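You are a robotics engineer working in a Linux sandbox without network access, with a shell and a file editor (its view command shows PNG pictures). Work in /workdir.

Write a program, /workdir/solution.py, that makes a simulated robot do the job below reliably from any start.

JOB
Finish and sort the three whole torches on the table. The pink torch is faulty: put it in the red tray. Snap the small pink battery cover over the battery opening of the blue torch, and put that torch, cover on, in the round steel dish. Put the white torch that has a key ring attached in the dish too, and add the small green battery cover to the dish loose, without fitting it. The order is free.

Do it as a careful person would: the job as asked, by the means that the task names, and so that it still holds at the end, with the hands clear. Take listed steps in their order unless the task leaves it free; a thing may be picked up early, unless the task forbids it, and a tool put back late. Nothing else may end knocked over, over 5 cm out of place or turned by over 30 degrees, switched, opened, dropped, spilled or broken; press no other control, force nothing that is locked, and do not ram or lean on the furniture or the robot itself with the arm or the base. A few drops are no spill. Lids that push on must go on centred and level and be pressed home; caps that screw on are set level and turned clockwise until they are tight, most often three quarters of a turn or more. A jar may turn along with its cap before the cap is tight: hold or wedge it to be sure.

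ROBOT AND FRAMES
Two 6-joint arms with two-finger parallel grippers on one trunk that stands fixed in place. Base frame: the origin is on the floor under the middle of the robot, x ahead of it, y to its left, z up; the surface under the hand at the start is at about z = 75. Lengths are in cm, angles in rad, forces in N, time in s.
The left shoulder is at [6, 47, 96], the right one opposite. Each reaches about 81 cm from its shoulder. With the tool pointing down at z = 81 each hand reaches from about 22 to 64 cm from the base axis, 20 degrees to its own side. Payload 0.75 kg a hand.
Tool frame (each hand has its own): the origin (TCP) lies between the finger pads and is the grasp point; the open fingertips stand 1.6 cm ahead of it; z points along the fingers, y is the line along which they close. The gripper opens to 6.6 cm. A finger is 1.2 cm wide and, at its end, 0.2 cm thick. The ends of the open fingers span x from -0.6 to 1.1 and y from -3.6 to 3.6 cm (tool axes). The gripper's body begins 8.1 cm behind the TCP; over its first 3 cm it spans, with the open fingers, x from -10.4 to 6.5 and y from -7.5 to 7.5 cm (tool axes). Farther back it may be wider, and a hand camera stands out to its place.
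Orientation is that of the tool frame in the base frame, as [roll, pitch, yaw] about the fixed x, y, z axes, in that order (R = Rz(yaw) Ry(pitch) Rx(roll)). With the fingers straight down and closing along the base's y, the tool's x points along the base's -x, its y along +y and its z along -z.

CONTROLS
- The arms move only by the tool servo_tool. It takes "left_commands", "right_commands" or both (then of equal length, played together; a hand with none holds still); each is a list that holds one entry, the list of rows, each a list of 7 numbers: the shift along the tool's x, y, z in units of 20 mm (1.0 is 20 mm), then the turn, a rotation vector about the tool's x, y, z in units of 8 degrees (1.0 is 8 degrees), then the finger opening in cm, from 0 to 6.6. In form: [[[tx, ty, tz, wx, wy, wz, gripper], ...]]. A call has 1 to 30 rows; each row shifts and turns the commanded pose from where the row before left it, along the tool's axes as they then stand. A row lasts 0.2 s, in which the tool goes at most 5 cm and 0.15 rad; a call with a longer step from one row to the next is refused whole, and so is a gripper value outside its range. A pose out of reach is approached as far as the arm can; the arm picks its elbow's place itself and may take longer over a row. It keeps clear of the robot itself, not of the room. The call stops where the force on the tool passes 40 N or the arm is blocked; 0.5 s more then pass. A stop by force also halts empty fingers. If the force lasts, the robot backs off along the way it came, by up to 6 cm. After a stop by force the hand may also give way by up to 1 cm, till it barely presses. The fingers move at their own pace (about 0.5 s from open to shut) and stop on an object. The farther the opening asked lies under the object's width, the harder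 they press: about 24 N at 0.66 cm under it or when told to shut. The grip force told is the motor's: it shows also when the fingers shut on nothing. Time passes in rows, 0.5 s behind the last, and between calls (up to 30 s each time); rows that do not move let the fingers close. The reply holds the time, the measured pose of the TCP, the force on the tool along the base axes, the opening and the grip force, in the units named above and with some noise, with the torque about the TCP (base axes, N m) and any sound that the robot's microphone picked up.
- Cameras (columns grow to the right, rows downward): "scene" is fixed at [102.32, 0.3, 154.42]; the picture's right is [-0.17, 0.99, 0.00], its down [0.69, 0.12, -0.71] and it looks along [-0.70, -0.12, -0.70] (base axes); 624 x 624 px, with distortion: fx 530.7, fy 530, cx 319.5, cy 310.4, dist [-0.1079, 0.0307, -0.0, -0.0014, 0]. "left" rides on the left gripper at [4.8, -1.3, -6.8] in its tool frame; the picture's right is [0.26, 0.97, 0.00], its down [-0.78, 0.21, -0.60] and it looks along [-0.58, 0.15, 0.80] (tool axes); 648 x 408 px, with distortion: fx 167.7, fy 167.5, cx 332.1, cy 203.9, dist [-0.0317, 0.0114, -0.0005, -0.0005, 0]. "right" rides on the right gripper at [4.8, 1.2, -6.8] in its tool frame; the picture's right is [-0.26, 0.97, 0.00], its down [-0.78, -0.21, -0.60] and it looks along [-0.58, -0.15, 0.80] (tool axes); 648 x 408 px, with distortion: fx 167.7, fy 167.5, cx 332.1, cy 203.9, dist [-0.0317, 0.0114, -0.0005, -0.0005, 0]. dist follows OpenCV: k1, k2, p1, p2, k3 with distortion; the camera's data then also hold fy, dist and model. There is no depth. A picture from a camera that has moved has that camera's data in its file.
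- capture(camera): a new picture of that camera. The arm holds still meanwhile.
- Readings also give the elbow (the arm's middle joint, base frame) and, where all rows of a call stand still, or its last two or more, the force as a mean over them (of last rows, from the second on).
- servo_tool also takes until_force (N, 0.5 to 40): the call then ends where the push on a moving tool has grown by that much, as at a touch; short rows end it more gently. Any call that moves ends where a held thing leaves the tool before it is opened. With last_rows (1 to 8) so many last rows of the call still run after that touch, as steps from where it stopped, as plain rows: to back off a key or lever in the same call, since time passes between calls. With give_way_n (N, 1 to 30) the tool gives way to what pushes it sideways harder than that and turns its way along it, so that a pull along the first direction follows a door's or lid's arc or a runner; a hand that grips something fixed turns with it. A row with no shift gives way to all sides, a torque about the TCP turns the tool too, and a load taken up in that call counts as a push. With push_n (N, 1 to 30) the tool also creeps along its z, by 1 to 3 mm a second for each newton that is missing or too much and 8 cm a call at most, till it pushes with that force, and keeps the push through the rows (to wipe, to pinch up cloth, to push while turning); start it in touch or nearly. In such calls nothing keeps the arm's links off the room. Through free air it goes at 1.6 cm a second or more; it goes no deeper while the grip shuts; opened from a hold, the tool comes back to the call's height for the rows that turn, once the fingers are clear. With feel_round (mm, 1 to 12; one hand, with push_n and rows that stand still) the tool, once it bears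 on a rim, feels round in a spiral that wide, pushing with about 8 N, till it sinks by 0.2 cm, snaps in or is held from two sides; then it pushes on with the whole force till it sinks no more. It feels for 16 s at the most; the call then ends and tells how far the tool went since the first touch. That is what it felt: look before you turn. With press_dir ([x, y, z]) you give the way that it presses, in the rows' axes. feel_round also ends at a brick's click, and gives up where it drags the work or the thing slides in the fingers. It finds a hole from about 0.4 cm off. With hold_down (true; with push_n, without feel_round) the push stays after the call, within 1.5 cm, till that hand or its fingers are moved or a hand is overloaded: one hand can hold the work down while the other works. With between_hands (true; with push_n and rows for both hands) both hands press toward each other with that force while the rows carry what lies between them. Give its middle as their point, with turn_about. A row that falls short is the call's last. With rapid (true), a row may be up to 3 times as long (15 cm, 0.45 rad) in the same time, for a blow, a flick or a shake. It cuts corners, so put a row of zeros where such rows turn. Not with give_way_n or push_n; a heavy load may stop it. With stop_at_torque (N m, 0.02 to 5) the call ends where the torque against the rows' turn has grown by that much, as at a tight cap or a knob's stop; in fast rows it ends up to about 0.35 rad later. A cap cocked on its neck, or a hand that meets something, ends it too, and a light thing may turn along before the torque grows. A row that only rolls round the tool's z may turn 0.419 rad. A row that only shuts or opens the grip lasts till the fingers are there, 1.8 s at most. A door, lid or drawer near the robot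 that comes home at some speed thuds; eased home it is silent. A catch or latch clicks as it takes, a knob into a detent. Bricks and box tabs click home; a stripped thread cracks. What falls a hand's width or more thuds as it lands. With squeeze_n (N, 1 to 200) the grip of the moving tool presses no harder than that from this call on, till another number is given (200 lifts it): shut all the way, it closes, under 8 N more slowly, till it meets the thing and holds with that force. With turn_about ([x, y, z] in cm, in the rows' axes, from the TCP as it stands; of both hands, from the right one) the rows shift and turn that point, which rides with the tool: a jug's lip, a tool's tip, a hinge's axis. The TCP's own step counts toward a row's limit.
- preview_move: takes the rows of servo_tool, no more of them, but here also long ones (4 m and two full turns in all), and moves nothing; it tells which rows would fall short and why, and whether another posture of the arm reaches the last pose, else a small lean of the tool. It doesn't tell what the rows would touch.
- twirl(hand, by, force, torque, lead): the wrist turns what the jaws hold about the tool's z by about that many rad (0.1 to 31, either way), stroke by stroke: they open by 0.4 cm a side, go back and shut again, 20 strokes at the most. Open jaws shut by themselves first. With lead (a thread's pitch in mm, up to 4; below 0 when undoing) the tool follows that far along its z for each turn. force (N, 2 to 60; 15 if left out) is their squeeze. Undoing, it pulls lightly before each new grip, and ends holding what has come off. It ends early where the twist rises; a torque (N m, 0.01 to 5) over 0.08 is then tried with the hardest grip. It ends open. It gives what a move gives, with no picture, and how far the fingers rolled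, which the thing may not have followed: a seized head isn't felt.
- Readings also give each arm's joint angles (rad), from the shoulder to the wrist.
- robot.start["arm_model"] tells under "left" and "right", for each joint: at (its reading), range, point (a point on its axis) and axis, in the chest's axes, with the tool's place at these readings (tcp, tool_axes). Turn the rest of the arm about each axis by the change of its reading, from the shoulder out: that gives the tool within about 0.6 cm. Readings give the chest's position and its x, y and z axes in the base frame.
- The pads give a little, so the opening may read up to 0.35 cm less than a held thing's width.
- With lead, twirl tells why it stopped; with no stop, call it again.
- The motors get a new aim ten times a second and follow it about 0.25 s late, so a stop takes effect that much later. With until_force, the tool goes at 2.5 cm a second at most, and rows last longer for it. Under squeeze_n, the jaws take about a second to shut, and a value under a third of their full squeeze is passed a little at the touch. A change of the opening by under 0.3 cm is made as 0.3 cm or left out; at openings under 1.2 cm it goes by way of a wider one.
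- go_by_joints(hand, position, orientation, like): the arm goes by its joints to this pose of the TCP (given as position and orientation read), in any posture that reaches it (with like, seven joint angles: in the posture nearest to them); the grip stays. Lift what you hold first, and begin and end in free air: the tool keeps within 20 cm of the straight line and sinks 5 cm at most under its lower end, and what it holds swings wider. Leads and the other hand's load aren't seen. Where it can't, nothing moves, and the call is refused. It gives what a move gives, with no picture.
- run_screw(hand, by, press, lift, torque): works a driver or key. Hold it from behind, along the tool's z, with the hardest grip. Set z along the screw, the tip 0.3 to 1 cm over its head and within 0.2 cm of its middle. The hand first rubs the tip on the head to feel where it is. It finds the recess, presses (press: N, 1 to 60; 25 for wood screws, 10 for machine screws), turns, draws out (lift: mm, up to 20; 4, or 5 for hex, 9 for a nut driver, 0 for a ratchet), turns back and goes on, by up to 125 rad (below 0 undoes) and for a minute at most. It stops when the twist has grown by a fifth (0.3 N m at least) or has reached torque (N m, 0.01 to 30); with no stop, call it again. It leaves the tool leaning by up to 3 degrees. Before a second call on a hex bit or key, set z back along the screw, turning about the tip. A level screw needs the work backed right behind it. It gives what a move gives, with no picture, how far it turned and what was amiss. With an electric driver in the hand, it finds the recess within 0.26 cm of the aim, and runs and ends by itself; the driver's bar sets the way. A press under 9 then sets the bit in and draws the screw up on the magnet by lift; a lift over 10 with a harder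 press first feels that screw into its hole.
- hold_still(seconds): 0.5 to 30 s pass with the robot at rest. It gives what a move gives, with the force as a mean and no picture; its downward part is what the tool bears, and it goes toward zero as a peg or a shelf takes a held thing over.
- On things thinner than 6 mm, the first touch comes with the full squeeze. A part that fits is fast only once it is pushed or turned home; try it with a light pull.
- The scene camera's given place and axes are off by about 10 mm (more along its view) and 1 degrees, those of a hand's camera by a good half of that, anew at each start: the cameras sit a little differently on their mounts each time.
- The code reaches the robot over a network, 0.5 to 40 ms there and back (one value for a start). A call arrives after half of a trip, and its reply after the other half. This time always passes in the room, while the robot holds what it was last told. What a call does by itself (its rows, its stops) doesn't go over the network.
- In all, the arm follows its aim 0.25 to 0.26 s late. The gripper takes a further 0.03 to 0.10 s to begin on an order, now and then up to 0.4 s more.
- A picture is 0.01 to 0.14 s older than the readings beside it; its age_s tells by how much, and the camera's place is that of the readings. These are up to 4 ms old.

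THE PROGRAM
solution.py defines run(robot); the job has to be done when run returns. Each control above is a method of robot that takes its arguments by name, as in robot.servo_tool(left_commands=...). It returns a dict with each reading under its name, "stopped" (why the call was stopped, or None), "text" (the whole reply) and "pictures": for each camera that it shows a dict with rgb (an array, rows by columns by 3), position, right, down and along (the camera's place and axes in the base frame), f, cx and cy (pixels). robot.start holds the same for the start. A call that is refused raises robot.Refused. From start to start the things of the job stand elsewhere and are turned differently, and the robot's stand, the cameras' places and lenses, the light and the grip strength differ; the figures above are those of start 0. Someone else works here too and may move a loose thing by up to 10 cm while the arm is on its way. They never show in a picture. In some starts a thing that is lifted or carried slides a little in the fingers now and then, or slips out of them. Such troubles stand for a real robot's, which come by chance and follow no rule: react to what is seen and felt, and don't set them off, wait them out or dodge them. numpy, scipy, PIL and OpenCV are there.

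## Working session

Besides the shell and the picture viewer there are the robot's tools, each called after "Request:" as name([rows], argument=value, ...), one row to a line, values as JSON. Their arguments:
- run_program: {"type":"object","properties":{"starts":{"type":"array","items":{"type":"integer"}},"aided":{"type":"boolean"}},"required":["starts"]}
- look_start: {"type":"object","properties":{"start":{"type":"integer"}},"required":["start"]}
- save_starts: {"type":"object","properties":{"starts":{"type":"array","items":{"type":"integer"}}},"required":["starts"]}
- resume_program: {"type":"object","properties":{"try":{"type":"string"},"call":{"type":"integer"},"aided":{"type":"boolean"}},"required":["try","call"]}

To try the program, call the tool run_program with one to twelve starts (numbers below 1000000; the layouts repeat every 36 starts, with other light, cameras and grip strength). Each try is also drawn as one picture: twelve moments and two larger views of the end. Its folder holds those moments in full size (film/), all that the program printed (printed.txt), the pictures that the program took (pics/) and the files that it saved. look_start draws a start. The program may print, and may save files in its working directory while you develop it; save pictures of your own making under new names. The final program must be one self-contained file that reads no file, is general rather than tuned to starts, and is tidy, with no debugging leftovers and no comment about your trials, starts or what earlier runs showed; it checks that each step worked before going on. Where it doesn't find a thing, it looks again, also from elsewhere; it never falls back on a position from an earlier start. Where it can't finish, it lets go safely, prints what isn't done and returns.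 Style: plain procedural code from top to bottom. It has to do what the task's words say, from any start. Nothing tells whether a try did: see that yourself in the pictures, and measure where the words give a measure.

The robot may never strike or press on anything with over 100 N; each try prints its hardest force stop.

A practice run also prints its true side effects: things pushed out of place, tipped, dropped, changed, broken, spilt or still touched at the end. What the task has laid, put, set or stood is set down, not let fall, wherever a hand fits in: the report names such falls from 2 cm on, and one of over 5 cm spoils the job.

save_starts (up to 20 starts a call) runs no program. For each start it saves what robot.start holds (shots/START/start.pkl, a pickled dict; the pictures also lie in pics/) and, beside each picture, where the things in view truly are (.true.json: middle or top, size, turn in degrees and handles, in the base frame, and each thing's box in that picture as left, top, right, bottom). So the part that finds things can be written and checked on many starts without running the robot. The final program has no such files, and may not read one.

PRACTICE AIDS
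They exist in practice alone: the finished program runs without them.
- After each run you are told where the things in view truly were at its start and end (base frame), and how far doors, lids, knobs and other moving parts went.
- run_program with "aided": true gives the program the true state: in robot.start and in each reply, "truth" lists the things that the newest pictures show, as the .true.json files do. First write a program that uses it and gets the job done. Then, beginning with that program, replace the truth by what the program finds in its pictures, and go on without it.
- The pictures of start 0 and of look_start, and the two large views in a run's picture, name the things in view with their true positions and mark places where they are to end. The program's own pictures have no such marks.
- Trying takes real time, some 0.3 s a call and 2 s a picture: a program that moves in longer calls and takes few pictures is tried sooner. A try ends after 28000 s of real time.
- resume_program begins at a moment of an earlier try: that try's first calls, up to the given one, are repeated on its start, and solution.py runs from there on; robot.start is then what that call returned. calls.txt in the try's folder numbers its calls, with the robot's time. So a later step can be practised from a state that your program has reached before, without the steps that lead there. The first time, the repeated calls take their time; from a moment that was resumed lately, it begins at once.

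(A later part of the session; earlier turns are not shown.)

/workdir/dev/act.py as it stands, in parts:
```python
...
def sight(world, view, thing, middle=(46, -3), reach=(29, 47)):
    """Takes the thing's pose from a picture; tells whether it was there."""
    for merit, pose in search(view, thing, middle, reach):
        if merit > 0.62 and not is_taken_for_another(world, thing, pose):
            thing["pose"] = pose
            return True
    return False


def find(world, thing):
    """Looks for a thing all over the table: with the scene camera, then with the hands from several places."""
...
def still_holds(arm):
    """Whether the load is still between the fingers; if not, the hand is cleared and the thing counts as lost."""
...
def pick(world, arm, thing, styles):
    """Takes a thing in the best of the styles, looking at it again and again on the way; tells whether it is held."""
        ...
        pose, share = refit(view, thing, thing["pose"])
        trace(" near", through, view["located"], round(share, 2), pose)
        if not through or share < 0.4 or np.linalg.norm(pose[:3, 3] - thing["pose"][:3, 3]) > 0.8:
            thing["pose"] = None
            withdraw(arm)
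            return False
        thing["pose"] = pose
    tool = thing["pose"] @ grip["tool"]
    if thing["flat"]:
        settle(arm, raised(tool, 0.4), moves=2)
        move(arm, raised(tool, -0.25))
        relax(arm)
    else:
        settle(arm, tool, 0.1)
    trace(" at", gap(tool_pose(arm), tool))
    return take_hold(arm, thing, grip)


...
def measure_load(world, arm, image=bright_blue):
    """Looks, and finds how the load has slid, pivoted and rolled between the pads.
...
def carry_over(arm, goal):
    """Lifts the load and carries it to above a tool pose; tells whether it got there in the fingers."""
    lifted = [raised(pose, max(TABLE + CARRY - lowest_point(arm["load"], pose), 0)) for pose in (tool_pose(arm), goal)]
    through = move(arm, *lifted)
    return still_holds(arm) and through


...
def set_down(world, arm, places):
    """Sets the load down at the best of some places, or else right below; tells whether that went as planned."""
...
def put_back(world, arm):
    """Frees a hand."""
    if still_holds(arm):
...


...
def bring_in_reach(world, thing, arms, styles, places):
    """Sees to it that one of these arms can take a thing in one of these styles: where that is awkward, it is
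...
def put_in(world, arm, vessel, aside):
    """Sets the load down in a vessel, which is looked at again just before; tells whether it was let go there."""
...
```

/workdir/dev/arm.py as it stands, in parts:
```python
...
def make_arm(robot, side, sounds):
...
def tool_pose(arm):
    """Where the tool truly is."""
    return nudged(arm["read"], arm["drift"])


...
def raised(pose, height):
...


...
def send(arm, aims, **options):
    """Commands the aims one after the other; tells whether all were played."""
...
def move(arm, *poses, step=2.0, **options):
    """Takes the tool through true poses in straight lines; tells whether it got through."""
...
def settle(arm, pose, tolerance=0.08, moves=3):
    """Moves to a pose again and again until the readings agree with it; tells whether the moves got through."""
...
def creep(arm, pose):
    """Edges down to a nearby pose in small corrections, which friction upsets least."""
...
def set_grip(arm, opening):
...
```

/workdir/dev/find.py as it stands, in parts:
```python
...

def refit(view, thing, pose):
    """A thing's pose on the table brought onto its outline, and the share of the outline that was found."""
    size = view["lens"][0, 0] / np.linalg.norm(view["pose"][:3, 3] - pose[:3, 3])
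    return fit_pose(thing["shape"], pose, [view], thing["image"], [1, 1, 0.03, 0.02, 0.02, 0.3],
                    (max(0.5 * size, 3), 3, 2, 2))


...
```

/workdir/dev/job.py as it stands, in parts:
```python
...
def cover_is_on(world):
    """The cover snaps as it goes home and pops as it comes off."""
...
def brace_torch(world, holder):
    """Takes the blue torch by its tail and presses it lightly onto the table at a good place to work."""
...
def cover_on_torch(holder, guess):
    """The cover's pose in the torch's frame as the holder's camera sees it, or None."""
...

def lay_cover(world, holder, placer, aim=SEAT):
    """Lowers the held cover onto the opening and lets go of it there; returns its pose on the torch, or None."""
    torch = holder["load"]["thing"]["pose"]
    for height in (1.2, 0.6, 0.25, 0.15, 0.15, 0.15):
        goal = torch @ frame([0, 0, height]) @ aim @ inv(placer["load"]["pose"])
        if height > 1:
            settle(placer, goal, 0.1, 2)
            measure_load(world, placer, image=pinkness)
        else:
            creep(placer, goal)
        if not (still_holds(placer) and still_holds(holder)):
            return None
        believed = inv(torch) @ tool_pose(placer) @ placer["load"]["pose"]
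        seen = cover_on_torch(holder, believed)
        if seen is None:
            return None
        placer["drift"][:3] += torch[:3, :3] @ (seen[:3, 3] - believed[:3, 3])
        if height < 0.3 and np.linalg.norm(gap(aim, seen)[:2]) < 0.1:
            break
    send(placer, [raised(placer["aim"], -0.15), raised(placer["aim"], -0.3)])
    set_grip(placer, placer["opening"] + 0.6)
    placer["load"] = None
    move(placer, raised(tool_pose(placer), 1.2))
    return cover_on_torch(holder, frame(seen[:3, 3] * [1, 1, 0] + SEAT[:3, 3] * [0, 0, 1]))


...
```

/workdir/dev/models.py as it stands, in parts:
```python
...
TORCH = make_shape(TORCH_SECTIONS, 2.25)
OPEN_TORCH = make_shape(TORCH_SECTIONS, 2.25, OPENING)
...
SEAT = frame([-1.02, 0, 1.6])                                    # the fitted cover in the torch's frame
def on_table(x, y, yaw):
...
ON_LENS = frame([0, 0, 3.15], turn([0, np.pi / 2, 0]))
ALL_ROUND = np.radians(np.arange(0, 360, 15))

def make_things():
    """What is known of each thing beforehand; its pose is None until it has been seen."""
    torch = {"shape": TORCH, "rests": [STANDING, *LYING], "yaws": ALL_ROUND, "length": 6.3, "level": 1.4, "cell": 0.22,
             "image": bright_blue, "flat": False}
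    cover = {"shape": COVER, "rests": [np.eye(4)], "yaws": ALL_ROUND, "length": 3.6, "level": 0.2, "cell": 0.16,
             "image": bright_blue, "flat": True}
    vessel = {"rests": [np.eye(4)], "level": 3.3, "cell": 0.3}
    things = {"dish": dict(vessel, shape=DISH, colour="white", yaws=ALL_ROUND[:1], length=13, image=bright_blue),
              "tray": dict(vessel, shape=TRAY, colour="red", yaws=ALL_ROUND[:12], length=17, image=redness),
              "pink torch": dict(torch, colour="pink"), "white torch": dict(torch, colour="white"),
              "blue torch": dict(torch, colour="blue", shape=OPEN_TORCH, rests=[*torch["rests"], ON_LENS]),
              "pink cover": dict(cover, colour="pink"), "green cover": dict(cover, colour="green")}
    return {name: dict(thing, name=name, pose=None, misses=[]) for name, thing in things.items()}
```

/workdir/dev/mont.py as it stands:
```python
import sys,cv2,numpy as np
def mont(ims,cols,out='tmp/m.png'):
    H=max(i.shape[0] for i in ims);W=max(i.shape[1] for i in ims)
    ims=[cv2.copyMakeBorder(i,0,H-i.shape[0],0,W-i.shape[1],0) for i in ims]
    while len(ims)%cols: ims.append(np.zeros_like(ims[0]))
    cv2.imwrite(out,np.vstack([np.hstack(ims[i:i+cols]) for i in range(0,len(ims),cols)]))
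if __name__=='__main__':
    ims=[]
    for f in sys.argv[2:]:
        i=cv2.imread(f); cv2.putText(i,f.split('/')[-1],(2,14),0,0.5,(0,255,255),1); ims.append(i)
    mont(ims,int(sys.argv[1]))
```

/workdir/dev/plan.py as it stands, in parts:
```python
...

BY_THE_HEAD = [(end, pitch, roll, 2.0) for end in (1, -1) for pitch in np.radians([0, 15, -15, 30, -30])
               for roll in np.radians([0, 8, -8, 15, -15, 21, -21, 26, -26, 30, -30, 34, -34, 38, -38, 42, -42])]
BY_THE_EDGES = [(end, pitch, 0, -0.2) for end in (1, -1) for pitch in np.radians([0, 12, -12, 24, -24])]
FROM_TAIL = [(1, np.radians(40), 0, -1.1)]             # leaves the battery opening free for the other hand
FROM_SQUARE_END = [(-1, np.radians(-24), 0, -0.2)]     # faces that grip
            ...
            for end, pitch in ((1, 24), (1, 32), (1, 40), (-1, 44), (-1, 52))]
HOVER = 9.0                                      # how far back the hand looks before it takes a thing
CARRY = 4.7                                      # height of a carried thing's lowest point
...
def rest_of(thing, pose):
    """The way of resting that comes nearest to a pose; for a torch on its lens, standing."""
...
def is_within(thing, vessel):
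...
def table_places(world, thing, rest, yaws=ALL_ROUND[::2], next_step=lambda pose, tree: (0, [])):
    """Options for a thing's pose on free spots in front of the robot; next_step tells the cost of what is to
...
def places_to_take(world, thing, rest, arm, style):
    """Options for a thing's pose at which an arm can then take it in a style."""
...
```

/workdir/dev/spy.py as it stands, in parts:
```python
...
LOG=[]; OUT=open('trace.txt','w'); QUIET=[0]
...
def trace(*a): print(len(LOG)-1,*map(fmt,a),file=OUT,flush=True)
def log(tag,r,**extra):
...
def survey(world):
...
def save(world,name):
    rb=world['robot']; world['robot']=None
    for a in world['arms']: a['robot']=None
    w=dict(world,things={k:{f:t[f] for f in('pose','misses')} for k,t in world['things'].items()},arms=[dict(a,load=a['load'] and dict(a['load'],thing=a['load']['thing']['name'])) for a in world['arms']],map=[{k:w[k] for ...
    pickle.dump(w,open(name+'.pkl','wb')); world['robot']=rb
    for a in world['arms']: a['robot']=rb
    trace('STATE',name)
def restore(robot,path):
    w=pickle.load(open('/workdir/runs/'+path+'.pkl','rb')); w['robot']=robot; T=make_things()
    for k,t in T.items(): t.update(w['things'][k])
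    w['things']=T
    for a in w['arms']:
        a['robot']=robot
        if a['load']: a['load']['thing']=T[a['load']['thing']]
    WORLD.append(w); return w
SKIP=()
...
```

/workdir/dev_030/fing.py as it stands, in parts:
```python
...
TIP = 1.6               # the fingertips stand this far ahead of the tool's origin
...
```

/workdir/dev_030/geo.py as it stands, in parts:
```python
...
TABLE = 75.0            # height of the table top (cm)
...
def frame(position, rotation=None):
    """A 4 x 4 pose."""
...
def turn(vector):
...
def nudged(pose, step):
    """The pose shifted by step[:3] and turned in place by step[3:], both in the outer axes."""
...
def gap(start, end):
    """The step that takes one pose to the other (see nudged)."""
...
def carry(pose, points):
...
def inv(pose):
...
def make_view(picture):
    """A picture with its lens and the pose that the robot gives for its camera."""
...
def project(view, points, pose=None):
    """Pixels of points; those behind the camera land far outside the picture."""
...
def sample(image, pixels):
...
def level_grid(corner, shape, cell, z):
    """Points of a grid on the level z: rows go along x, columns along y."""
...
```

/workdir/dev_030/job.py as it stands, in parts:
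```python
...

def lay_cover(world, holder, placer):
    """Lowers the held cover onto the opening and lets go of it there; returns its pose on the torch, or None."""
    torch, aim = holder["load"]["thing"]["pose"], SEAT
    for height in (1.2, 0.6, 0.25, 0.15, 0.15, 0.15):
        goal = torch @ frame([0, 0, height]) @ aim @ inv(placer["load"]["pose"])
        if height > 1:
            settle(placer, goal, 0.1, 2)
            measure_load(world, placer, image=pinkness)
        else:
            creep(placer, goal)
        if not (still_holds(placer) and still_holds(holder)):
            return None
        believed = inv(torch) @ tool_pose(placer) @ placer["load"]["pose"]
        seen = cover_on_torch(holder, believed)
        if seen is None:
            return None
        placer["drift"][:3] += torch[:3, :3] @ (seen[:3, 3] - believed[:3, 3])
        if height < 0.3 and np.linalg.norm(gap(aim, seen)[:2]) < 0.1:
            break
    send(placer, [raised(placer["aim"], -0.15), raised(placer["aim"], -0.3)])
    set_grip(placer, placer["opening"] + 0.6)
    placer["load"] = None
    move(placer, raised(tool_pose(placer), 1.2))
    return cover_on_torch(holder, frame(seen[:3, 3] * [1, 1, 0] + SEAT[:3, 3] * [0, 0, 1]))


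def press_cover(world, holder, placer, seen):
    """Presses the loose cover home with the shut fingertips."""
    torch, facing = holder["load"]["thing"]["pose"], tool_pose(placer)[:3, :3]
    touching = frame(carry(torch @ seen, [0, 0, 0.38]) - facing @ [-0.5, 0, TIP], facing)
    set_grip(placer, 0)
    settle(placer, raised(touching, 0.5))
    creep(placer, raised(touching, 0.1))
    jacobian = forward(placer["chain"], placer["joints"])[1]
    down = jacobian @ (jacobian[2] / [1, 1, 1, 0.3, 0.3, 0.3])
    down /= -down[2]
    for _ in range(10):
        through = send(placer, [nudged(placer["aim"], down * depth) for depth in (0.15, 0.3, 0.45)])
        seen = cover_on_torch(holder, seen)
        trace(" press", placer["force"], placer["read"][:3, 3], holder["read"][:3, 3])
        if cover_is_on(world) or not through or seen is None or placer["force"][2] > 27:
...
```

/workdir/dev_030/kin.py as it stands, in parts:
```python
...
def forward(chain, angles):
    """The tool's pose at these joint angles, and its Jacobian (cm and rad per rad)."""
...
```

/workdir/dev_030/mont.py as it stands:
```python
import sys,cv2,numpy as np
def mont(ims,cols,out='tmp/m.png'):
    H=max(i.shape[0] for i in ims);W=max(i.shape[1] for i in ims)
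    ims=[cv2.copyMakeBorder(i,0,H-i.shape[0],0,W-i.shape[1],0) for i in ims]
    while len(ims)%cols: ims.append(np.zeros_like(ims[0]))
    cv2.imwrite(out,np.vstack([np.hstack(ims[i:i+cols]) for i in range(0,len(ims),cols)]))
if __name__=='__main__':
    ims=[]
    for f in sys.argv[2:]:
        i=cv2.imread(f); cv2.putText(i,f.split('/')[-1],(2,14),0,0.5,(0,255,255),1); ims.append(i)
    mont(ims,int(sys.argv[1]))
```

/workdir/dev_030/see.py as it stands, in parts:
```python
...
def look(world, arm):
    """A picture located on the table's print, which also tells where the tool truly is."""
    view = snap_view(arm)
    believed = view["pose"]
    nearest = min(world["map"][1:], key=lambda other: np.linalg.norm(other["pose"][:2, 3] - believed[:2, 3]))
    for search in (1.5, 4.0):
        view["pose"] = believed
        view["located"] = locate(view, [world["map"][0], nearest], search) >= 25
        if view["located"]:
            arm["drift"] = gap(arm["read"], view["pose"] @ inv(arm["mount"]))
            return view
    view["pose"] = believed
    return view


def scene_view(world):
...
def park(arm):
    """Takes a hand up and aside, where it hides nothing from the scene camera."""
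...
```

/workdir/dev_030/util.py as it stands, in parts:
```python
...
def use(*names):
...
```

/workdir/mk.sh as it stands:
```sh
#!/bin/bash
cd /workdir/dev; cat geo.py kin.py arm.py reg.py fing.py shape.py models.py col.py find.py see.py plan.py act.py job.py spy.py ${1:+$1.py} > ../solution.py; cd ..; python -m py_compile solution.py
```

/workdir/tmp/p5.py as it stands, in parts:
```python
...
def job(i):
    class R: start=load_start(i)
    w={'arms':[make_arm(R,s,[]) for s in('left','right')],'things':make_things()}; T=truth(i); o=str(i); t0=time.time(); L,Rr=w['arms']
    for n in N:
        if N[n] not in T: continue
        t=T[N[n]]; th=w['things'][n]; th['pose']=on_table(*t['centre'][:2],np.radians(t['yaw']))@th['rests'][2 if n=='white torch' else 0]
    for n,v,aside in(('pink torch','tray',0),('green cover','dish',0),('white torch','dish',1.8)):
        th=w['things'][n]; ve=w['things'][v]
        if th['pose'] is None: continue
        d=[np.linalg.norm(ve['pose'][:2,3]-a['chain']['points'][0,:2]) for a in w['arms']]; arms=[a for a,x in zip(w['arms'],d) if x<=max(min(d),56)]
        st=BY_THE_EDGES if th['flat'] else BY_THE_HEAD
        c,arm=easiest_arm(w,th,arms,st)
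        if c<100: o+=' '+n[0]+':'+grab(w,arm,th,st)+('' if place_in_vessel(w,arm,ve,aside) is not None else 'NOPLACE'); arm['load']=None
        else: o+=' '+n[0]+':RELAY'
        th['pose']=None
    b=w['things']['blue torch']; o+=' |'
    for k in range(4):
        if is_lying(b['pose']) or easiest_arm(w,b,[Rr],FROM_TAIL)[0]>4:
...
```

```bash
cd /workdir; grep -n -i "white" runs/030_start12/trace.txt runs/030_start0/trace.txt | cut -c1-170 | head -20; sed -n '/white torch/,$p' runs/030_start12/trace.txt | sed -n '/pick . *[a-z]* white/,+16p' | cut -c1-170
```

```text
runs/030_start12/trace.txt:7:28 white torch <[ 69.93 -27.77  76.2 ] [-97.  -0. -67.]>
runs/030_start12/trace.txt:100:216 reach white torch 3.1 3.1
runs/030_start12/trace.txt:102:218 confirm white torch 0.87 True <[ 69.98 -27.74  76.19] [-97.  -1. -67.]>
runs/030_start12/trace.txt:103:218 pick right white torch [ 0. 26.] 1 3.12
runs/030_start12/trace.txt:110:228 put in white torch <[ 47.31 -16.99  78.69] [-170.    8. -134.]>
runs/030_start12/trace.txt:113:236 lost white torch 1.46
runs/030_start12/trace.txt:114:241 reach white torch 100.0 3.5
runs/030_start12/trace.txt:115:244 confirm white torch 0.49 True <[61.78  9.06 76.19] [98. -0. 38.]>
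runs/030_start12/trace.txt:116:247 reach white torch 100.0 3.5
runs/030_start12/trace.txt:117:250 confirm white torch 0.43 True <[61.24  8.79 76.19] [98. -0. 28.]>
runs/030_start12/trace.txt:119:265 reach white torch 0.7 0.7
runs/030_start12/trace.txt:122:268 confirm white torch 0.43 True <[ 48.61 -19.22  76.2 ] [ -97.   -0. -122.]>
runs/030_start0/trace.txt:9:27 white torch <[ 65.35 -22.89  76.2 ] [-98.   0. -68.]>
runs/030_start0/trace.txt:66:109 reach white torch 2.0 2.0
runs/030_start0/trace.txt:68:111 confirm white torch 0.86 True <[ 65.42 -22.86  76.2 ] [-97.  -0. -67.]>
runs/030_start0/trace.txt:69:111 pick right white torch [ 0. 21.] 1 3.18
runs/030_start0/trace.txt:76:121 put in white torch <[ 42.19 -10.7   78.55] [-176.    8. -150.]>
218 pick right white torch [ 0. 26.] 1 3.12
221       T [('tor', 69.9, -27.9, 76.2, -69.0, 100)]
221  near True True 0.9 <[ 69.99 -27.75  76.17] [-98.  -1. -67.]>
224       T [('tor', 69.9, -27.9, 76.2, -69.0, 100)]
224  near True True 0.87 <[ 70.01 -27.73  76.14] [-97.  -0. -66.]>
227  at [-0.09 -0.07 -0.04  0.    0.3  -0.1 ]
228  shut 2.75 3.12 [ 0.03  0.   -0.01 -0.   -0.1   0.  ]
228 put in white torch <[ 47.31 -16.99  78.69] [-170.    8. -134.]>
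232       T [('bat', 47.5, -19.3, 75.6, 29.0, 0), ('tor', 46.7, -18.1, 82.2, -136.0, 120)]
234       T [('bat', 47.5, -19.3, 75.6, 29.0, 0), ('tor', 46.8, -17.7, 78.8, -137.0, 121)]
236 lost white torch 1.46
241 reach white torch 100.0 3.5
244 confirm white torch 0.49 True <[61.78  9.06 76.19] [98. -0. 38.]>
247 reach white torch 100.0 3.5
250 confirm white torch 0.43 True <[61.24  8.79 76.19] [98. -0. 28.]>
264       T [('tor', 28.9, -26.9, 95.4, -151.0, 166)]
265 reach white torch 0.7 0.7
```

```bash
cd /workdir; python tmp/v.py 030_start12 3 218:324,200,200 221:324,200,260 244:324,200,200 268:324,200,300 232:324,200,400 234:324,200,400
```

```text
(no output)
```

View /workdir/tmp/m.png

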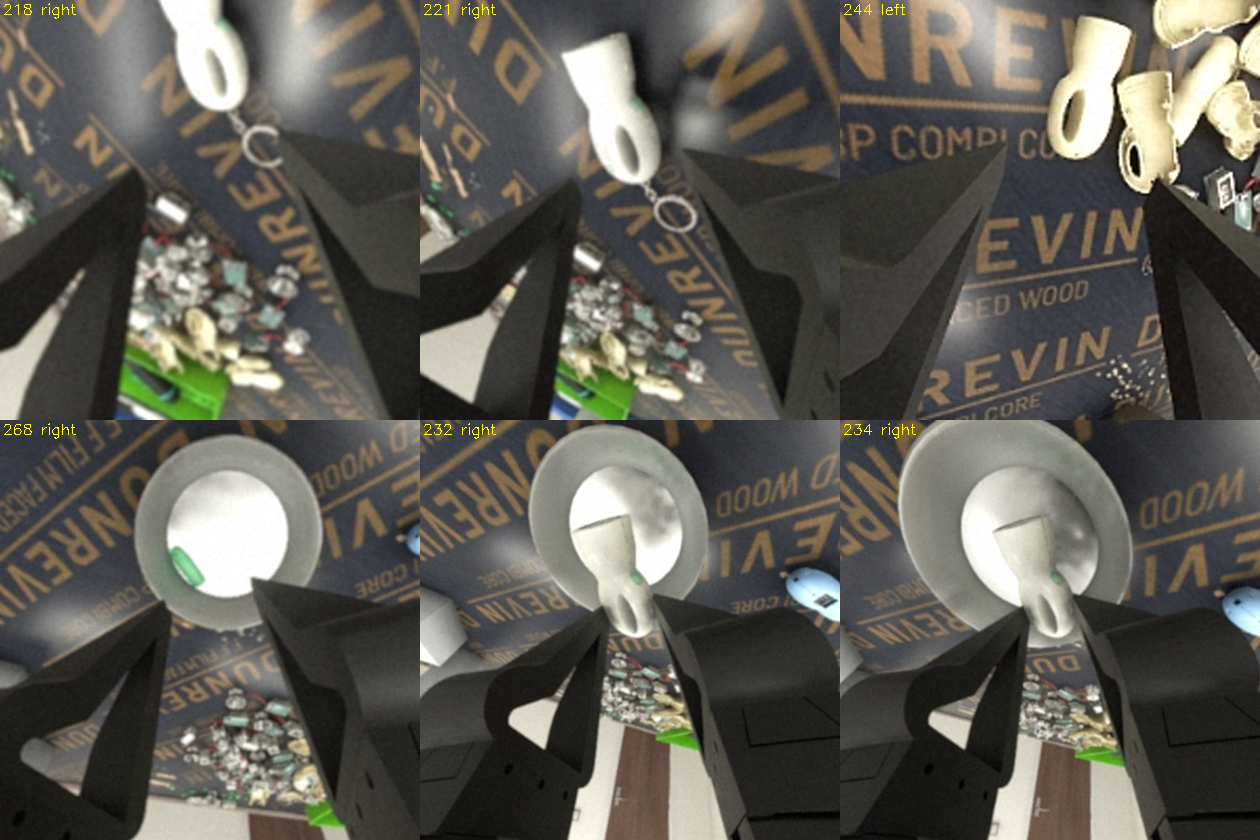

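```bash
cd /workdir; python tmp/s2.py
```

```text
(no output)
```

View /workdir/tmp/m.png

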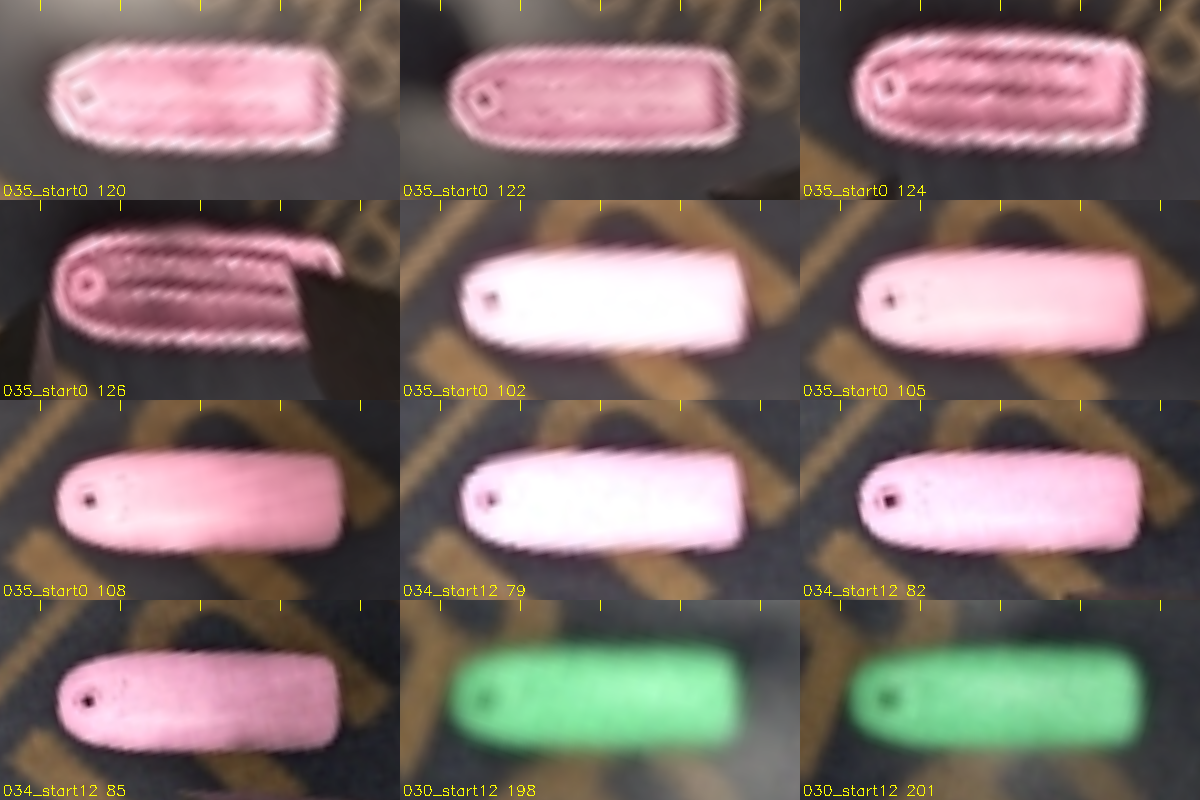

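```bash
cd /workdir; cat > tmp/s3.py <<'E'
import sys; sys.path.insert(0,'dev')
from util import *
use('geo','kin','arm','reg','fing','shape','models','col','find','see','plan')
def hollowness(view, pose):
    grid = level_grid((-0.8, -0.8), (32, 33), 0.05, 0.35)
    profile = sample(view["rgb"][..., 1].astype(np.float32), project(view, carry(pose, grid))).mean(0)
    rims = np.minimum(np.maximum.accumulate(profile), np.maximum.accumulate(profile[::-1])[::-1])
    return (1 - profile / rims)[8:-8].max()
T=make_things()
for d,ns,name,xy,yaw in (('035_start0',(120,122,124,126),'pink cover',(36.1,1.8),-12),('035_start0',(102,105,108),'pink cover',(35.19,10),90),('034_start12',(79,82,85),'pink cover',(40.05,4.7),90),('030_start12',(198,201),'green cover',(26.87,-19.36),7)):
  L=pickle.load(open(f'runs/{d}/log.pkl','rb')); V=pickle.load(open(f'runs/{d}/views.pkl','rb'))['views']
  for n in ns:
    p=dict(list(L[n]['pictures'].values())[0]); p['rgb']=cv2.imdecode(p['rgb'],1); v=make_view(p); v['pose']=V[n]['pose']
    pose=refit(v,T[name],on_table(*xy,np.radians(yaw)))[0]
    print(d,n,(v['pose'][2,3]-75).round(1),[round(float(hollowness(dict(v,rgb=cv2.GaussianBlur(v['rgb'],(0,0),s)),pose)),3) for s in(.1,1,1.5,2)])
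E
python tmp/s3.py
```

```text
035_start0 120 17.4 [0.216, 0.013, 0.0, 0.0]
035_start0 122 13.0 [0.234, 0.034, 0.0, 0.0]
035_start0 124 10.8 [0.434, 0.121, 0.006, 0.0]
035_start0 126 8.5 [0.47, 0.284, 0.123, 0.02]
035_start0 102 18.3 [0.0, 0.0, 0.0, 0.0]
035_start0 105 14.3 [0.0, 0.0, 0.0, 0.0]
035_start0 108 11.4 [0.0, 0.0, 0.0, 0.0]
034_start12 79 16.0 [0.0, 0.0, 0.0, 0.0]
034_start12 82 12.4 [0.0, 0.0, 0.0, 0.0]
034_start12 85 10.1 [0.002, 0.0, 0.0, 0.0]
030_start12 198 17.4 [0.0, 0.0, 0.0, 0.0]
030_start12 201 12.8 [0.0, 0.0, 0.0, 0.0]
```

```bash
cd /workdir; cp -r dev dev_050; python - <<'E'
import re
def sub(f,a,b,n=1):
    s=open('dev/'+f).read(); assert s.count(a)>=1,(f,a); open('dev/'+f,'w').write(s.replace(a,b) if n==0 else s.replace(a,b,n))
# models
sub('models.py','''"image": bright_blue, "flat": False}''','''"image": bright_blue, "flat": False, "merit": 0.65}''')
sub('models.py','''"image": bright_blue, "flat": True}''','''"image": bright_blue, "flat": True, "merit": 0.68, "hollow up": False}''')
sub('models.py','''"level": 3.3, "cell": 0.3}''','''"level": 3.3, "cell": 0.3, "merit": 0.6}''')
sub('models.py','''"white torch": dict(torch, colour="white"),''','''"white torch": dict(torch, colour="white", merit=0.72),''')
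sub('models.py','''pose=None, misses=[])''','''pose=None, vessel=None, misses=[])''')
sub('models.py','''ALL_ROUND = np''','''TIPPING = frame([0, 0, 1.85], turn([0, np.radians(-100), 0]))    # a cover on its round end, about to fall over
ALL_ROUND = np''')
# find
sub('find.py','''def refit(view''','''def hollowness(view, pose):
    """By what share a cover is darker inside than along both its edges, as it is when it lies hollow side up."""
    grid = level_grid((-0.8, -0.8), (32, 33), 0.05, 0.35)
    profile = sample(view["rgb"][..., 1].astype(np.float32) + 1, project(view, carry(pose, grid))).mean(0)
    edges = np.minimum(np.maximum.accumulate(profile), np.maximum.accumulate(profile[::-1])[::-1])
    return (1 - profile / edges)[8:-8].max()


def has_changed(before, view, thing):
    """Whether two pictures of the scene camera differ where a thing is, in a patch of a third of a cover or more."""
    grid = level_grid((-4, -4), (41, 41), 0.2, 0)
    near = np.linalg.norm(grid, axis=-1) < min(0.5 * thing["length"], 4)
    pixels = project(view, grid + [*thing["pose"][:2, 3], TABLE + min(thing["level"], 1)])
    first, second = (sample(cv2.blur(picture["rgb"].astype(np.float32), (3, 3)), pixels) for picture in (before, view))
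    trace("  changed", thing["name"], round((np.abs(first - second).max(-1) > 25)[near].sum() * 0.2 ** 2, 1))
    return (np.abs(first - second).max(-1) > 25)[near].sum() * 0.2 ** 2 > 1.4


def refit(view''')
# plan
sub('plan.py','''HOVER = 9.0''','''OVERTURNING = [(-1, np.radians(-38), 0, 0.8)]          # a grip in which a cover can be stood on its round end
HOVER = 9.0''')
sub('plan.py',"(end, pitch, roll, 2.0) for","(end, pitch, roll, 2.2) for")
# act
sub('act.py','''        if merit > 0.62 and not''','''        trace("  sight", thing["name"], round(merit, 2), pose)
        if merit > thing["merit"] and not''')
sub('act.py','''    if thing["flat"]:
        settle(arm, raised(tool, 0.4), moves=2)''','''    if thing["flat"]:
        thing["hollow up"] = hollowness(view, thing["pose"]) > 0.03
        trace(" hollow", round(hollowness(view, thing["pose"]), 3))
        settle(arm, raised(tool, 0.4), moves=2)''')
sub('see.py','''    nearest = min(world["map"][1:], key=lambda other: np.linalg.norm(other["pose"][:2, 3] - believed[:2, 3]))
''','''    nearest = sorted(world["map"][1:], key=lambda other: np.linalg.norm(other["pose"][:2, 3] - believed[:2, 3]))[:1]
''')
sub('see.py','[world["map"][0], nearest]','world["map"][:1] + nearest')
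s=open('dev/job.py').read()
a=s.index('def lay_cover'); 
s=s[:a]+'''def lay_cover(world, holder, placer):
    """Lowers the held cover onto the opening and lets go of it there; returns its pose on the torch, or None."""
    torch = holder["load"]["thing"]["pose"]
    for height in (1.2, 0.6, 0.25, 0.15, 0.15, 0.15):
        goal = torch @ frame([0, 0, height]) @ SEAT @ inv(placer["load"]["pose"])
        if height > 1:
            settle(placer, goal, 0.1, 2)
            measure_load(world, placer, image=pinkness)
        else:
            creep(placer, goal)
        if not (still_holds(placer) and still_holds(holder)):
            return None
        believed = inv(torch) @ tool_pose(placer) @ placer["load"]["pose"]
        seen = cover_on_torch(holder, believed)
        if seen is None:
            return None
        placer["drift"][:3] += torch[:3, :3] @ (seen[:3, 3] - believed[:3, 3])
        if height < 0.3 and np.linalg.norm(gap(SEAT, seen)[:2]) < 0.1:
            break
    send(placer, [raised(placer["aim"], -0.15), raised(placer["aim"], -0.3)])
    set_grip(placer, placer["opening"] + 0.6)
    placer["load"] = None
    move(placer, raised(tool_pose(placer), 1.2))
    return cover_on_torch(holder, frame([*seen[:2, 3], SEAT[2, 3]]))


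def press_cover(world, holder, placer, seen):
    """Presses the loose cover over the torch's crest, with the fingertips a little apart so that it can't roll
    out from under them. Returns its pose on the torch afterwards, or None."""
    torch, facing = holder["load"]["thing"]["pose"], tool_pose(placer)[:3, :3]
    touching = frame(carry(torch, [SEAT[0, 3] - 0.2, seen[1, 3] / 2, SEAT[2, 3] + 0.38]) - facing @ [-0.5, 0, TIP], facing)
    set_grip(placer, 0.7)
    settle(placer, raised(touching, 0.6))
    creep(placer, raised(touching, 0.15))
    jacobian = forward(placer["chain"], placer["joints"])[1]
    down = jacobian @ (jacobian[2] / [1, 1, 1, 0.3, 0.3, 0.3])        # the step of the aim that pushes straight down
    down /= -down[2]
    lowest = placer["read"][2, 3] - 0.7
    for _ in range(18):
        through = send(placer, [nudged(placer["aim"], down * depth) for depth in (0.2, 0.4)])
        trace(" press", placer["force"][2], gap(touching, tool_pose(placer))[:3], holder["read"][:3, 3])
        if cover_is_on(world) or not through or placer["force"][2] > 26 or placer["read"][2, 3] < lowest:
            break
        if placer["force"][2] > 9:
            lowest = max(lowest, placer["read"][2, 3] - 0.25)
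    move(placer, raised(tool_pose(placer), 1.5))
    return cover_on_torch(holder, seen)


def retake_cover(holder, placer, load, seen):
    """Takes the loose cover off the torch in the grip that laid it there; tells whether it is held."""
    tool = holder["load"]["thing"]["pose"] @ seen @ inv(load["pose"])
    set_grip(placer, load["width"] + 1)
    settle(placer, raised(tool, 0.8))
    creep(placer, tool)
    set_grip(placer, 0)
    placer["load"] = load
    move(placer, raised(tool_pose(placer), 1.2))
    return still_holds(placer)


def seat_cover(world, holder, placer):
    """Lays the held cover on the torch and presses it, anew while it lies askew or doesn't snap."""
    load = placer["load"]
    for tries_left in (2, 1, 0):
        seen = lay_cover(world, holder, placer)
        if seen is not None and not cover_is_on(world):
            off = np.abs(gap(SEAT, seen) - [0.09, 0, 0, 0, 0, 0])
            if np.all(off[[0, 1, 5]] < [0.25, 0.17, 0.2]) or not tries_left:
                seen = press_cover(world, holder, placer, seen)
        if cover_is_on(world) or seen is None or not retake_cover(holder, placer, load, seen):
            return


def turn_over(world, cover):
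    """Stands a cover that lies hollow side up on its round end, a little past upright, and lets it tip over."""
    arm = bring_in_reach(world, cover, world["arms"], OVERTURNING,
                         lambda: places_to_take(world, cover, np.eye(4), world["arms"][0], OVERTURNING[0]))
    if arm is not None and pick(world, arm, cover, OVERTURNING):
        tipped = cover["hollow up"] and set_down(world, arm, table_places(world, cover, TIPPING, ALL_ROUND))
        put_back(world, arm)
        cover["pose"], cover["hollow up"] = None, cover["hollow up"] and not tipped


def fit_cover(world):
    """One try at snapping the pink cover on. If it works, the holder is left with the torch in its fingers."""
    placer, holder = world["arms"]
    torch, cover = world["things"]["blue torch"], world["things"]["pink cover"]
    torch["shape"] = OPEN_TORCH
    if cover["hollow up"]:
        turn_over(world, cover)
    if (bring_in_reach(world, cover, [placer], FROM_SQUARE_END,
                       lambda: places_to_take(world, cover, np.eye(4), placer, FROM_SQUARE_END[0]))
            and brace_torch(world, holder) and pick(world, placer, cover, FROM_SQUARE_END) and not cover["hollow up"]
            and carry_over(placer, torch["pose"] @ frame([4, 0, 1.8]) @ SEAT @ inv(placer["load"]["pose"]))):
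        measure_load(world, placer, image=pinkness)
        save(world, "ahead")  # trace
        seat_cover(world, holder, placer)
        cover["pose"] = None
    put_back(world, placer)
    park(placer)
    if cover_is_on(world):
        torch["shape"] = TORCH
    elif still_holds(holder) and carry_over(holder, frame([0, -15, 0]) @ tool_pose(holder)):
        sight(world, scene_view(world), cover)
        set_down(world, holder, places_to_take(world, torch, ON_LENS, holder, FROM_TAIL[0]))


# ---------------------------------------------------------------- the job

def deliver(world, thing, vessel, aside):
    """One try at bringing a thing into a vessel; tells whether it was let go there."""
    if vessel["pose"] is None and not find(world, vessel):
        return False
    arm = next((arm for arm in world["arms"] if arm["load"]), None)
    if arm is None:
        distances = [np.linalg.norm(vessel["pose"][:2, 3] - arm["chain"]["points"][0, :2]) for arm in world["arms"]]
        arms = [arm for arm, distance in zip(world["arms"], distances) if distance <= max(min(distances), 65)]
        styles = BY_THE_EDGES if thing["flat"] else BY_THE_HEAD
        arm = bring_in_reach(world, thing, arms, styles, lambda: table_places(world, thing, rest_of(thing, thing["pose"])))
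        if arm is None or not pick(world, arm, thing, styles):
            return False
    return put_in(world, arm, vessel, aside)


def take_stock(world):
    """Frees and parks the hands, and looks anew for each thing whose place has changed in the scene picture."""
    for arm in world["arms"]:
        put_back(world, arm)
        park(arm)
    before, world["view"] = world["view"], scene_view(world)
    for thing in world["things"].values():
        if thing["pose"] is None or has_changed(before, world["view"], thing):
            if not sight(world, world["view"], thing):
                thing["pose"] = thing["pose"] if thing["vessel"] else None
            elif thing["vessel"] and not is_within(thing, thing["vessel"]):
                thing["vessel"] = None


def sort_thing(world, thing, vessel, aside):
    """One try at a thing. It counts as in its vessel once something new shows there and the thing nowhere else."""
    needs_cover = thing["name"] == "blue torch"
    if needs_cover and not cover_is_on(world):
        fit_cover(world)
    ready = not needs_cover or cover_is_on(world)
    let_go_there = ready and deliver(world, thing, vessel, aside)
    before, left_at, thing["pose"] = world["view"], thing["pose"], None
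    take_stock(world)
    if ready and vessel["pose"] is not None and has_changed(before, world["view"], vessel):
        if thing["pose"] is None and (let_go_there or not find(world, thing)):
            thing["pose"] = left_at if let_go_there else vessel["pose"]
            thing["vessel"] = vessel
        elif is_within(thing, vessel):
            thing["vessel"] = vessel
    trace("SORTED", thing["name"], let_go_there, bool(thing["vessel"]))
    save(world, "after%d" % len(LOG))  # trace


def run(robot):
    sounds = []
    world = {"robot": robot, "sounds": sounds, "things": make_things(), "view": None,
             "arms": [make_arm(robot, side, sounds) for side in ("left", "right")]}
    survey(world)
    take_stock(world)
    things = world["things"]
    goals = [(things["pink torch"], things["tray"], 0), (things["green cover"], things["dish"], 0),
             (things["white torch"], things["dish"], 1.8), (things["blue torch"], things["dish"], -2.0)]
    goals = [goal for goal in goals if goal[0]["name"] not in SKIP]  # trace
    for _ in range(2):
        for thing, vessel, aside in goals:
            for _ in range(3):
                if not thing["vessel"] or thing is things["blue torch"] and not cover_is_on(world):
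                    thing["vessel"] = None
                    sort_thing(world, thing, vessel, aside)
    if not cover_is_on(world):
        print("Not done: the pink cover is not on the blue torch.")
    for thing, vessel, _ in goals:
        if not thing["vessel"]:
            print(f"Not done: the {thing['name']} is not in the {vessel['name']}.")
'''
open('dev/job.py','w').write(s)
# spy
sub('spy.py','''things={k:{f:t[f] for f in('pose','misses')} for k,t''','''view=world.get('view') and {k:world['view'][k] for k in('rgb','lens','dist','pose','given')},things={k:dict({f:t[f] for f in('pose','misses','hollow up') if f in t},vessel=t['vessel'] and t['vessel']['name']) for k,t''')
sub('spy.py','''    w['things']=T
''','''    w['things']=T
    for t in T.values(): t['vessel']=t['vessel'] and T[t['vessel']]
''')
sub('spy.py',"    trace('STATE',name)","    trace('STATE',name) if not name.startswith('after') else None")
s=open('tmp/p5.py').read().replace("max(min(d),56)","max(min(d),65)"); open('tmp/p5.py','w').write(s)
E
./mk.sh; time python tmp/p5.py
```

```text
0 p:l0.1[1,0,0] g:r2.2[1,24,0] w:r1.8[1,0,21] | lay l0.3[-1,0,0](32,-2,90) up r0.8[1,24,0](38,0,-75) tail r1.1[1,40,0](30,-2,90) dish 3s
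1 p:l0.8[1,-30,0] g:r0.3[-1,0,0] w:r1.0[1,15,15] | tail r3.1[1,40,0](32,-8,90) dish 2s
2 p:l0.5[-1,15,8] g:r0.2[1,0,0] w:r1.9[1,0,21] | up r1.2[-1,44,0](32,-2,-30) tail r1.1[1,40,0](32,-2,90) dish 3s
3 p:l0.3[1,15,0] g:r0.4[-1,0,0] w:r3.3[1,0,26] | up l1.0[1,24,0](38,-4,165) tail r1.1[1,40,0](32,-2,90) dish 3s
4 p:l0.1[-1,0,0] g:r2.7[-1,0,0] w:r1.8[1,0,21] | up r0.6[1,24,0](32,-2,-60) tail r1.1[1,40,0](32,-2,90) dish 3s
5 p:l1.3[-1,-30,15] g:r0.2[-1,-12,0] w:r0.3[1,0,8] | up l1.8[1,24,0](38,0,-165) tail r1.1[1,40,0](32,-8,90) dish 2s
6 p:l0.6[1,30,0] g:r0.2[1,0,0] w:r1.0[1,15,15] | lay l0.4[-1,0,0](40,8,45) up l0.4[1,24,0](32,-8,165) tail r1.1[1,40,0](32,-8,90) dish 3s
7 p:l0.7[-1,15,8] g:r0.2[1,0,0] w:r0.4[1,0,8] | lay r0.3[-1,0,0](38,-4,-30) up l0.6[1,24,0](32,-4,-45) tail r1.0[1,40,0](40,6,105) dish 3s
8 p:l0.3[1,0,0] g:r0.3[-1,0,0] w:r0.4[1,0,8] | lay l0.4[-1,-15,0](40,6,45) up l0.5[1,24,0](32,-2,150) tail r1.1[1,40,0](30,-14,105) dish 3s
9 p:l0.1[1,0,0] g:r0.2[1,12,0] w:r1.4[1,0,15] | tail r1.3[1,40,0](32,-4,90) dish 2s
10 p:l0.1[-1,0,0] g:r0.3[1,12,0] w:r1.8[1,0,21] | up l0.8[1,24,0](40,4,-165) tail r1.1[1,40,0](32,-12,90) dish 2s
11 p:l0.9[-1,30,8] g:r0.1[1,0,0] w:r3.3[1,0,26] | up r0.5[1,24,0](32,-2,-60) tail r1.1[1,40,0](32,-2,90) dish 3s
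12 p:l0.5[1,-15,0] g:r0.4[-1,-12,0] w:r3.3[1,0,26] | up r0.8[1,24,0](32,-2,-45) tail r1.1[1,40,0](32,-2,90) dish 3s
13 p:l1.4[-1,15,15] g:r0.5[-1,-12,0] w:r1.0[1,15,15] | up r1.2[-1,44,0](28,4,-45) tail r1.1[1,40,0](32,-8,90) dish 3s
14 p:l3.0[-1,30,-21] g:r0.6[-1,24,0] w:r1.4[1,0,15] | lay r0.3[-1,0,0](30,-2,90) up r1.0[1,24,0](38,-4,-105) tail r1.1[1,40,0](32,-4,90) dish 4s
15 p:l0.4[1,-15,0] g:r2.7[-1,0,0] w:r1.0[1,15,15] | tail r1.1[1,40,0](32,-8,90) dish 2s
16 p:l0.3[-1,0,0] g:r0.2[-1,0,0] w:r1.8[1,0,21] | up l0.7[1,24,0](38,0,-165) tail r1.1[1,40,0](32,-2,90) dish 2s
17 p:l0.7[-1,-30,0] g:r0.2[-1,0,0] w:r3.3[1,0,26] | up r0.8[1,24,0](32,-2,-60) tail r1.1[1,40,0](32,-2,90) dish 3s
18 p:l0.5[-1,-15,8] g:r0.3[1,0,0] w:r0.4[1,0,8] | tail r1.2[1,40,0](32,-4,90) dish 2s
19 p:l0.3[1,0,0] g:r0.2[-1,0,0] w:r5.3[1,0,38] | up l1.5[1,24,0](38,-8,165) tail r1.1[1,40,0](32,-2,90) dish 3s
20 p:l0.4[-1,15,0] g:r2.3[1,24,0] w:r1.8[1,0,21] | up l0.8[1,24,0](38,2,-165) tail r1.1[1,40,0](32,-2,90) dish 2s
21 p:l0.5[-1,0,8] g:r1.9[1,-24,0] w:r1.8[1,0,21] | up l1.2[-1,44,0](34,-14,105) tail r1.1[1,40,0](32,-2,90) dish 3s
22 p:l2.6[1,15,-26] g:r0.3[1,0,0] w:r1.0[1,15,15] | up r1.4[1,24,0](28,-4,-60) tail r1.1[1,40,0](32,-8,90) dish 2s
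23 p:l1.1[-1,30,0] g:r0.1[-1,0,0] w:r1.4[1,0,15] | up l1.3[1,24,0](38,-4,180) tail r1.1[1,40,0](32,-4,90) dish 3s
24 p:l1.3[1,30,8] g:r0.5[1,12,0] w:r0.7[1,0,8] | up l0.7[1,24,0](38,-2,180) tail r1.1[1,40,0](30,0,90) dish 2s
25 p:l0.9[-1,30,8] g:r0.4[1,0,0] w:r0.4[1,0,8] | lay r0.4[1,0,0](32,-16,-90) up r0.4[1,24,0](32,-4,-150) tail r1.0[1,40,0](32,-4,90) dish 4s
26 p:l0.7[1,-30,0] g:r0.3[1,0,0] w:r3.3[1,0,26] | lay l0.5[-1,0,0](32,-2,90) up r0.8[1,24,0](38,-4,-105) tail r1.1[1,40,0](32,-2,90) dish 4s
27 p:l4.9[1,-30,-34] g:r0.4[-1,0,0] w:r3.3[1,0,26] | up r0.6[1,24,0](32,-2,-60) tail r1.1[1,40,0](32,-2,90) dish 3s
28 p:l0.3[-1,0,0] g:r0.3[1,0,0] w:r1.4[1,0,15] | up r0.5[1,24,0](32,-4,-60) tail r1.0[1,40,0](32,-4,90) dish 3s
29 p:l0.4[1,0,0] g:r0.4[-1,0,0] w:r0.3[1,0,8] | tail r1.1[1,40,0](32,-10,90) dish 2s
30 p:l1.2[-1,15,15] g:r0.3[1,0,0] w:r1.8[1,0,21] | lay l4.1[-1,30,-21](32,-10,-60) up r0.6[1,24,0](38,0,-75) tail r1.1[1,40,0](32,-2,90) dish 3s
31 p:l0.9[1,30,8] g:r0.3[-1,-12,0] w:r0.3[1,0,8] | lay r0.5[-1,-15,0](38,-6,-30) up r0.6[1,24,0](36,-6,-165) tail r1.1[1,40,0](32,-10,90) dish 3s
32 p:l0.3[1,-15,0] g:r0.1[1,0,0] w:r1.0[1,15,15] | up r1.8[1,24,0](28,-10,-60) tail r1.0[1,40,0](34,-10,90) dish 2s
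33 p:l2.2[1,-15,-21] g:r0.4[1,0,0] w:r0.4[1,0,8] | lay l0.6[1,0,8](38,10,75) up r0.7[1,32,0](32,-4,-150) tail r1.0[1,40,0](32,-4,90) dish 3s
34 p:l2.1[-1,30,15] g:r0.3[-1,0,0] w:r3.3[1,0,26] | lay r0.5[-1,0,0](32,-2,90) up r0.8[1,24,0](38,-4,-105) tail r1.1[1,40,0](32,-6,90) dish 3s
35 p:l0.4[-1,0,8] g:r0.2[-1,0,0] w:r1.8[1,0,21] | lay l0.4[1,-15,0](36,2,45) up r0.7[1,24,0](32,-2,-150) tail r1.1[1,40,0](32,-2,90) dish 4s
real	0m52.030s
user	1m35.307s
sys	0m0.212s
```

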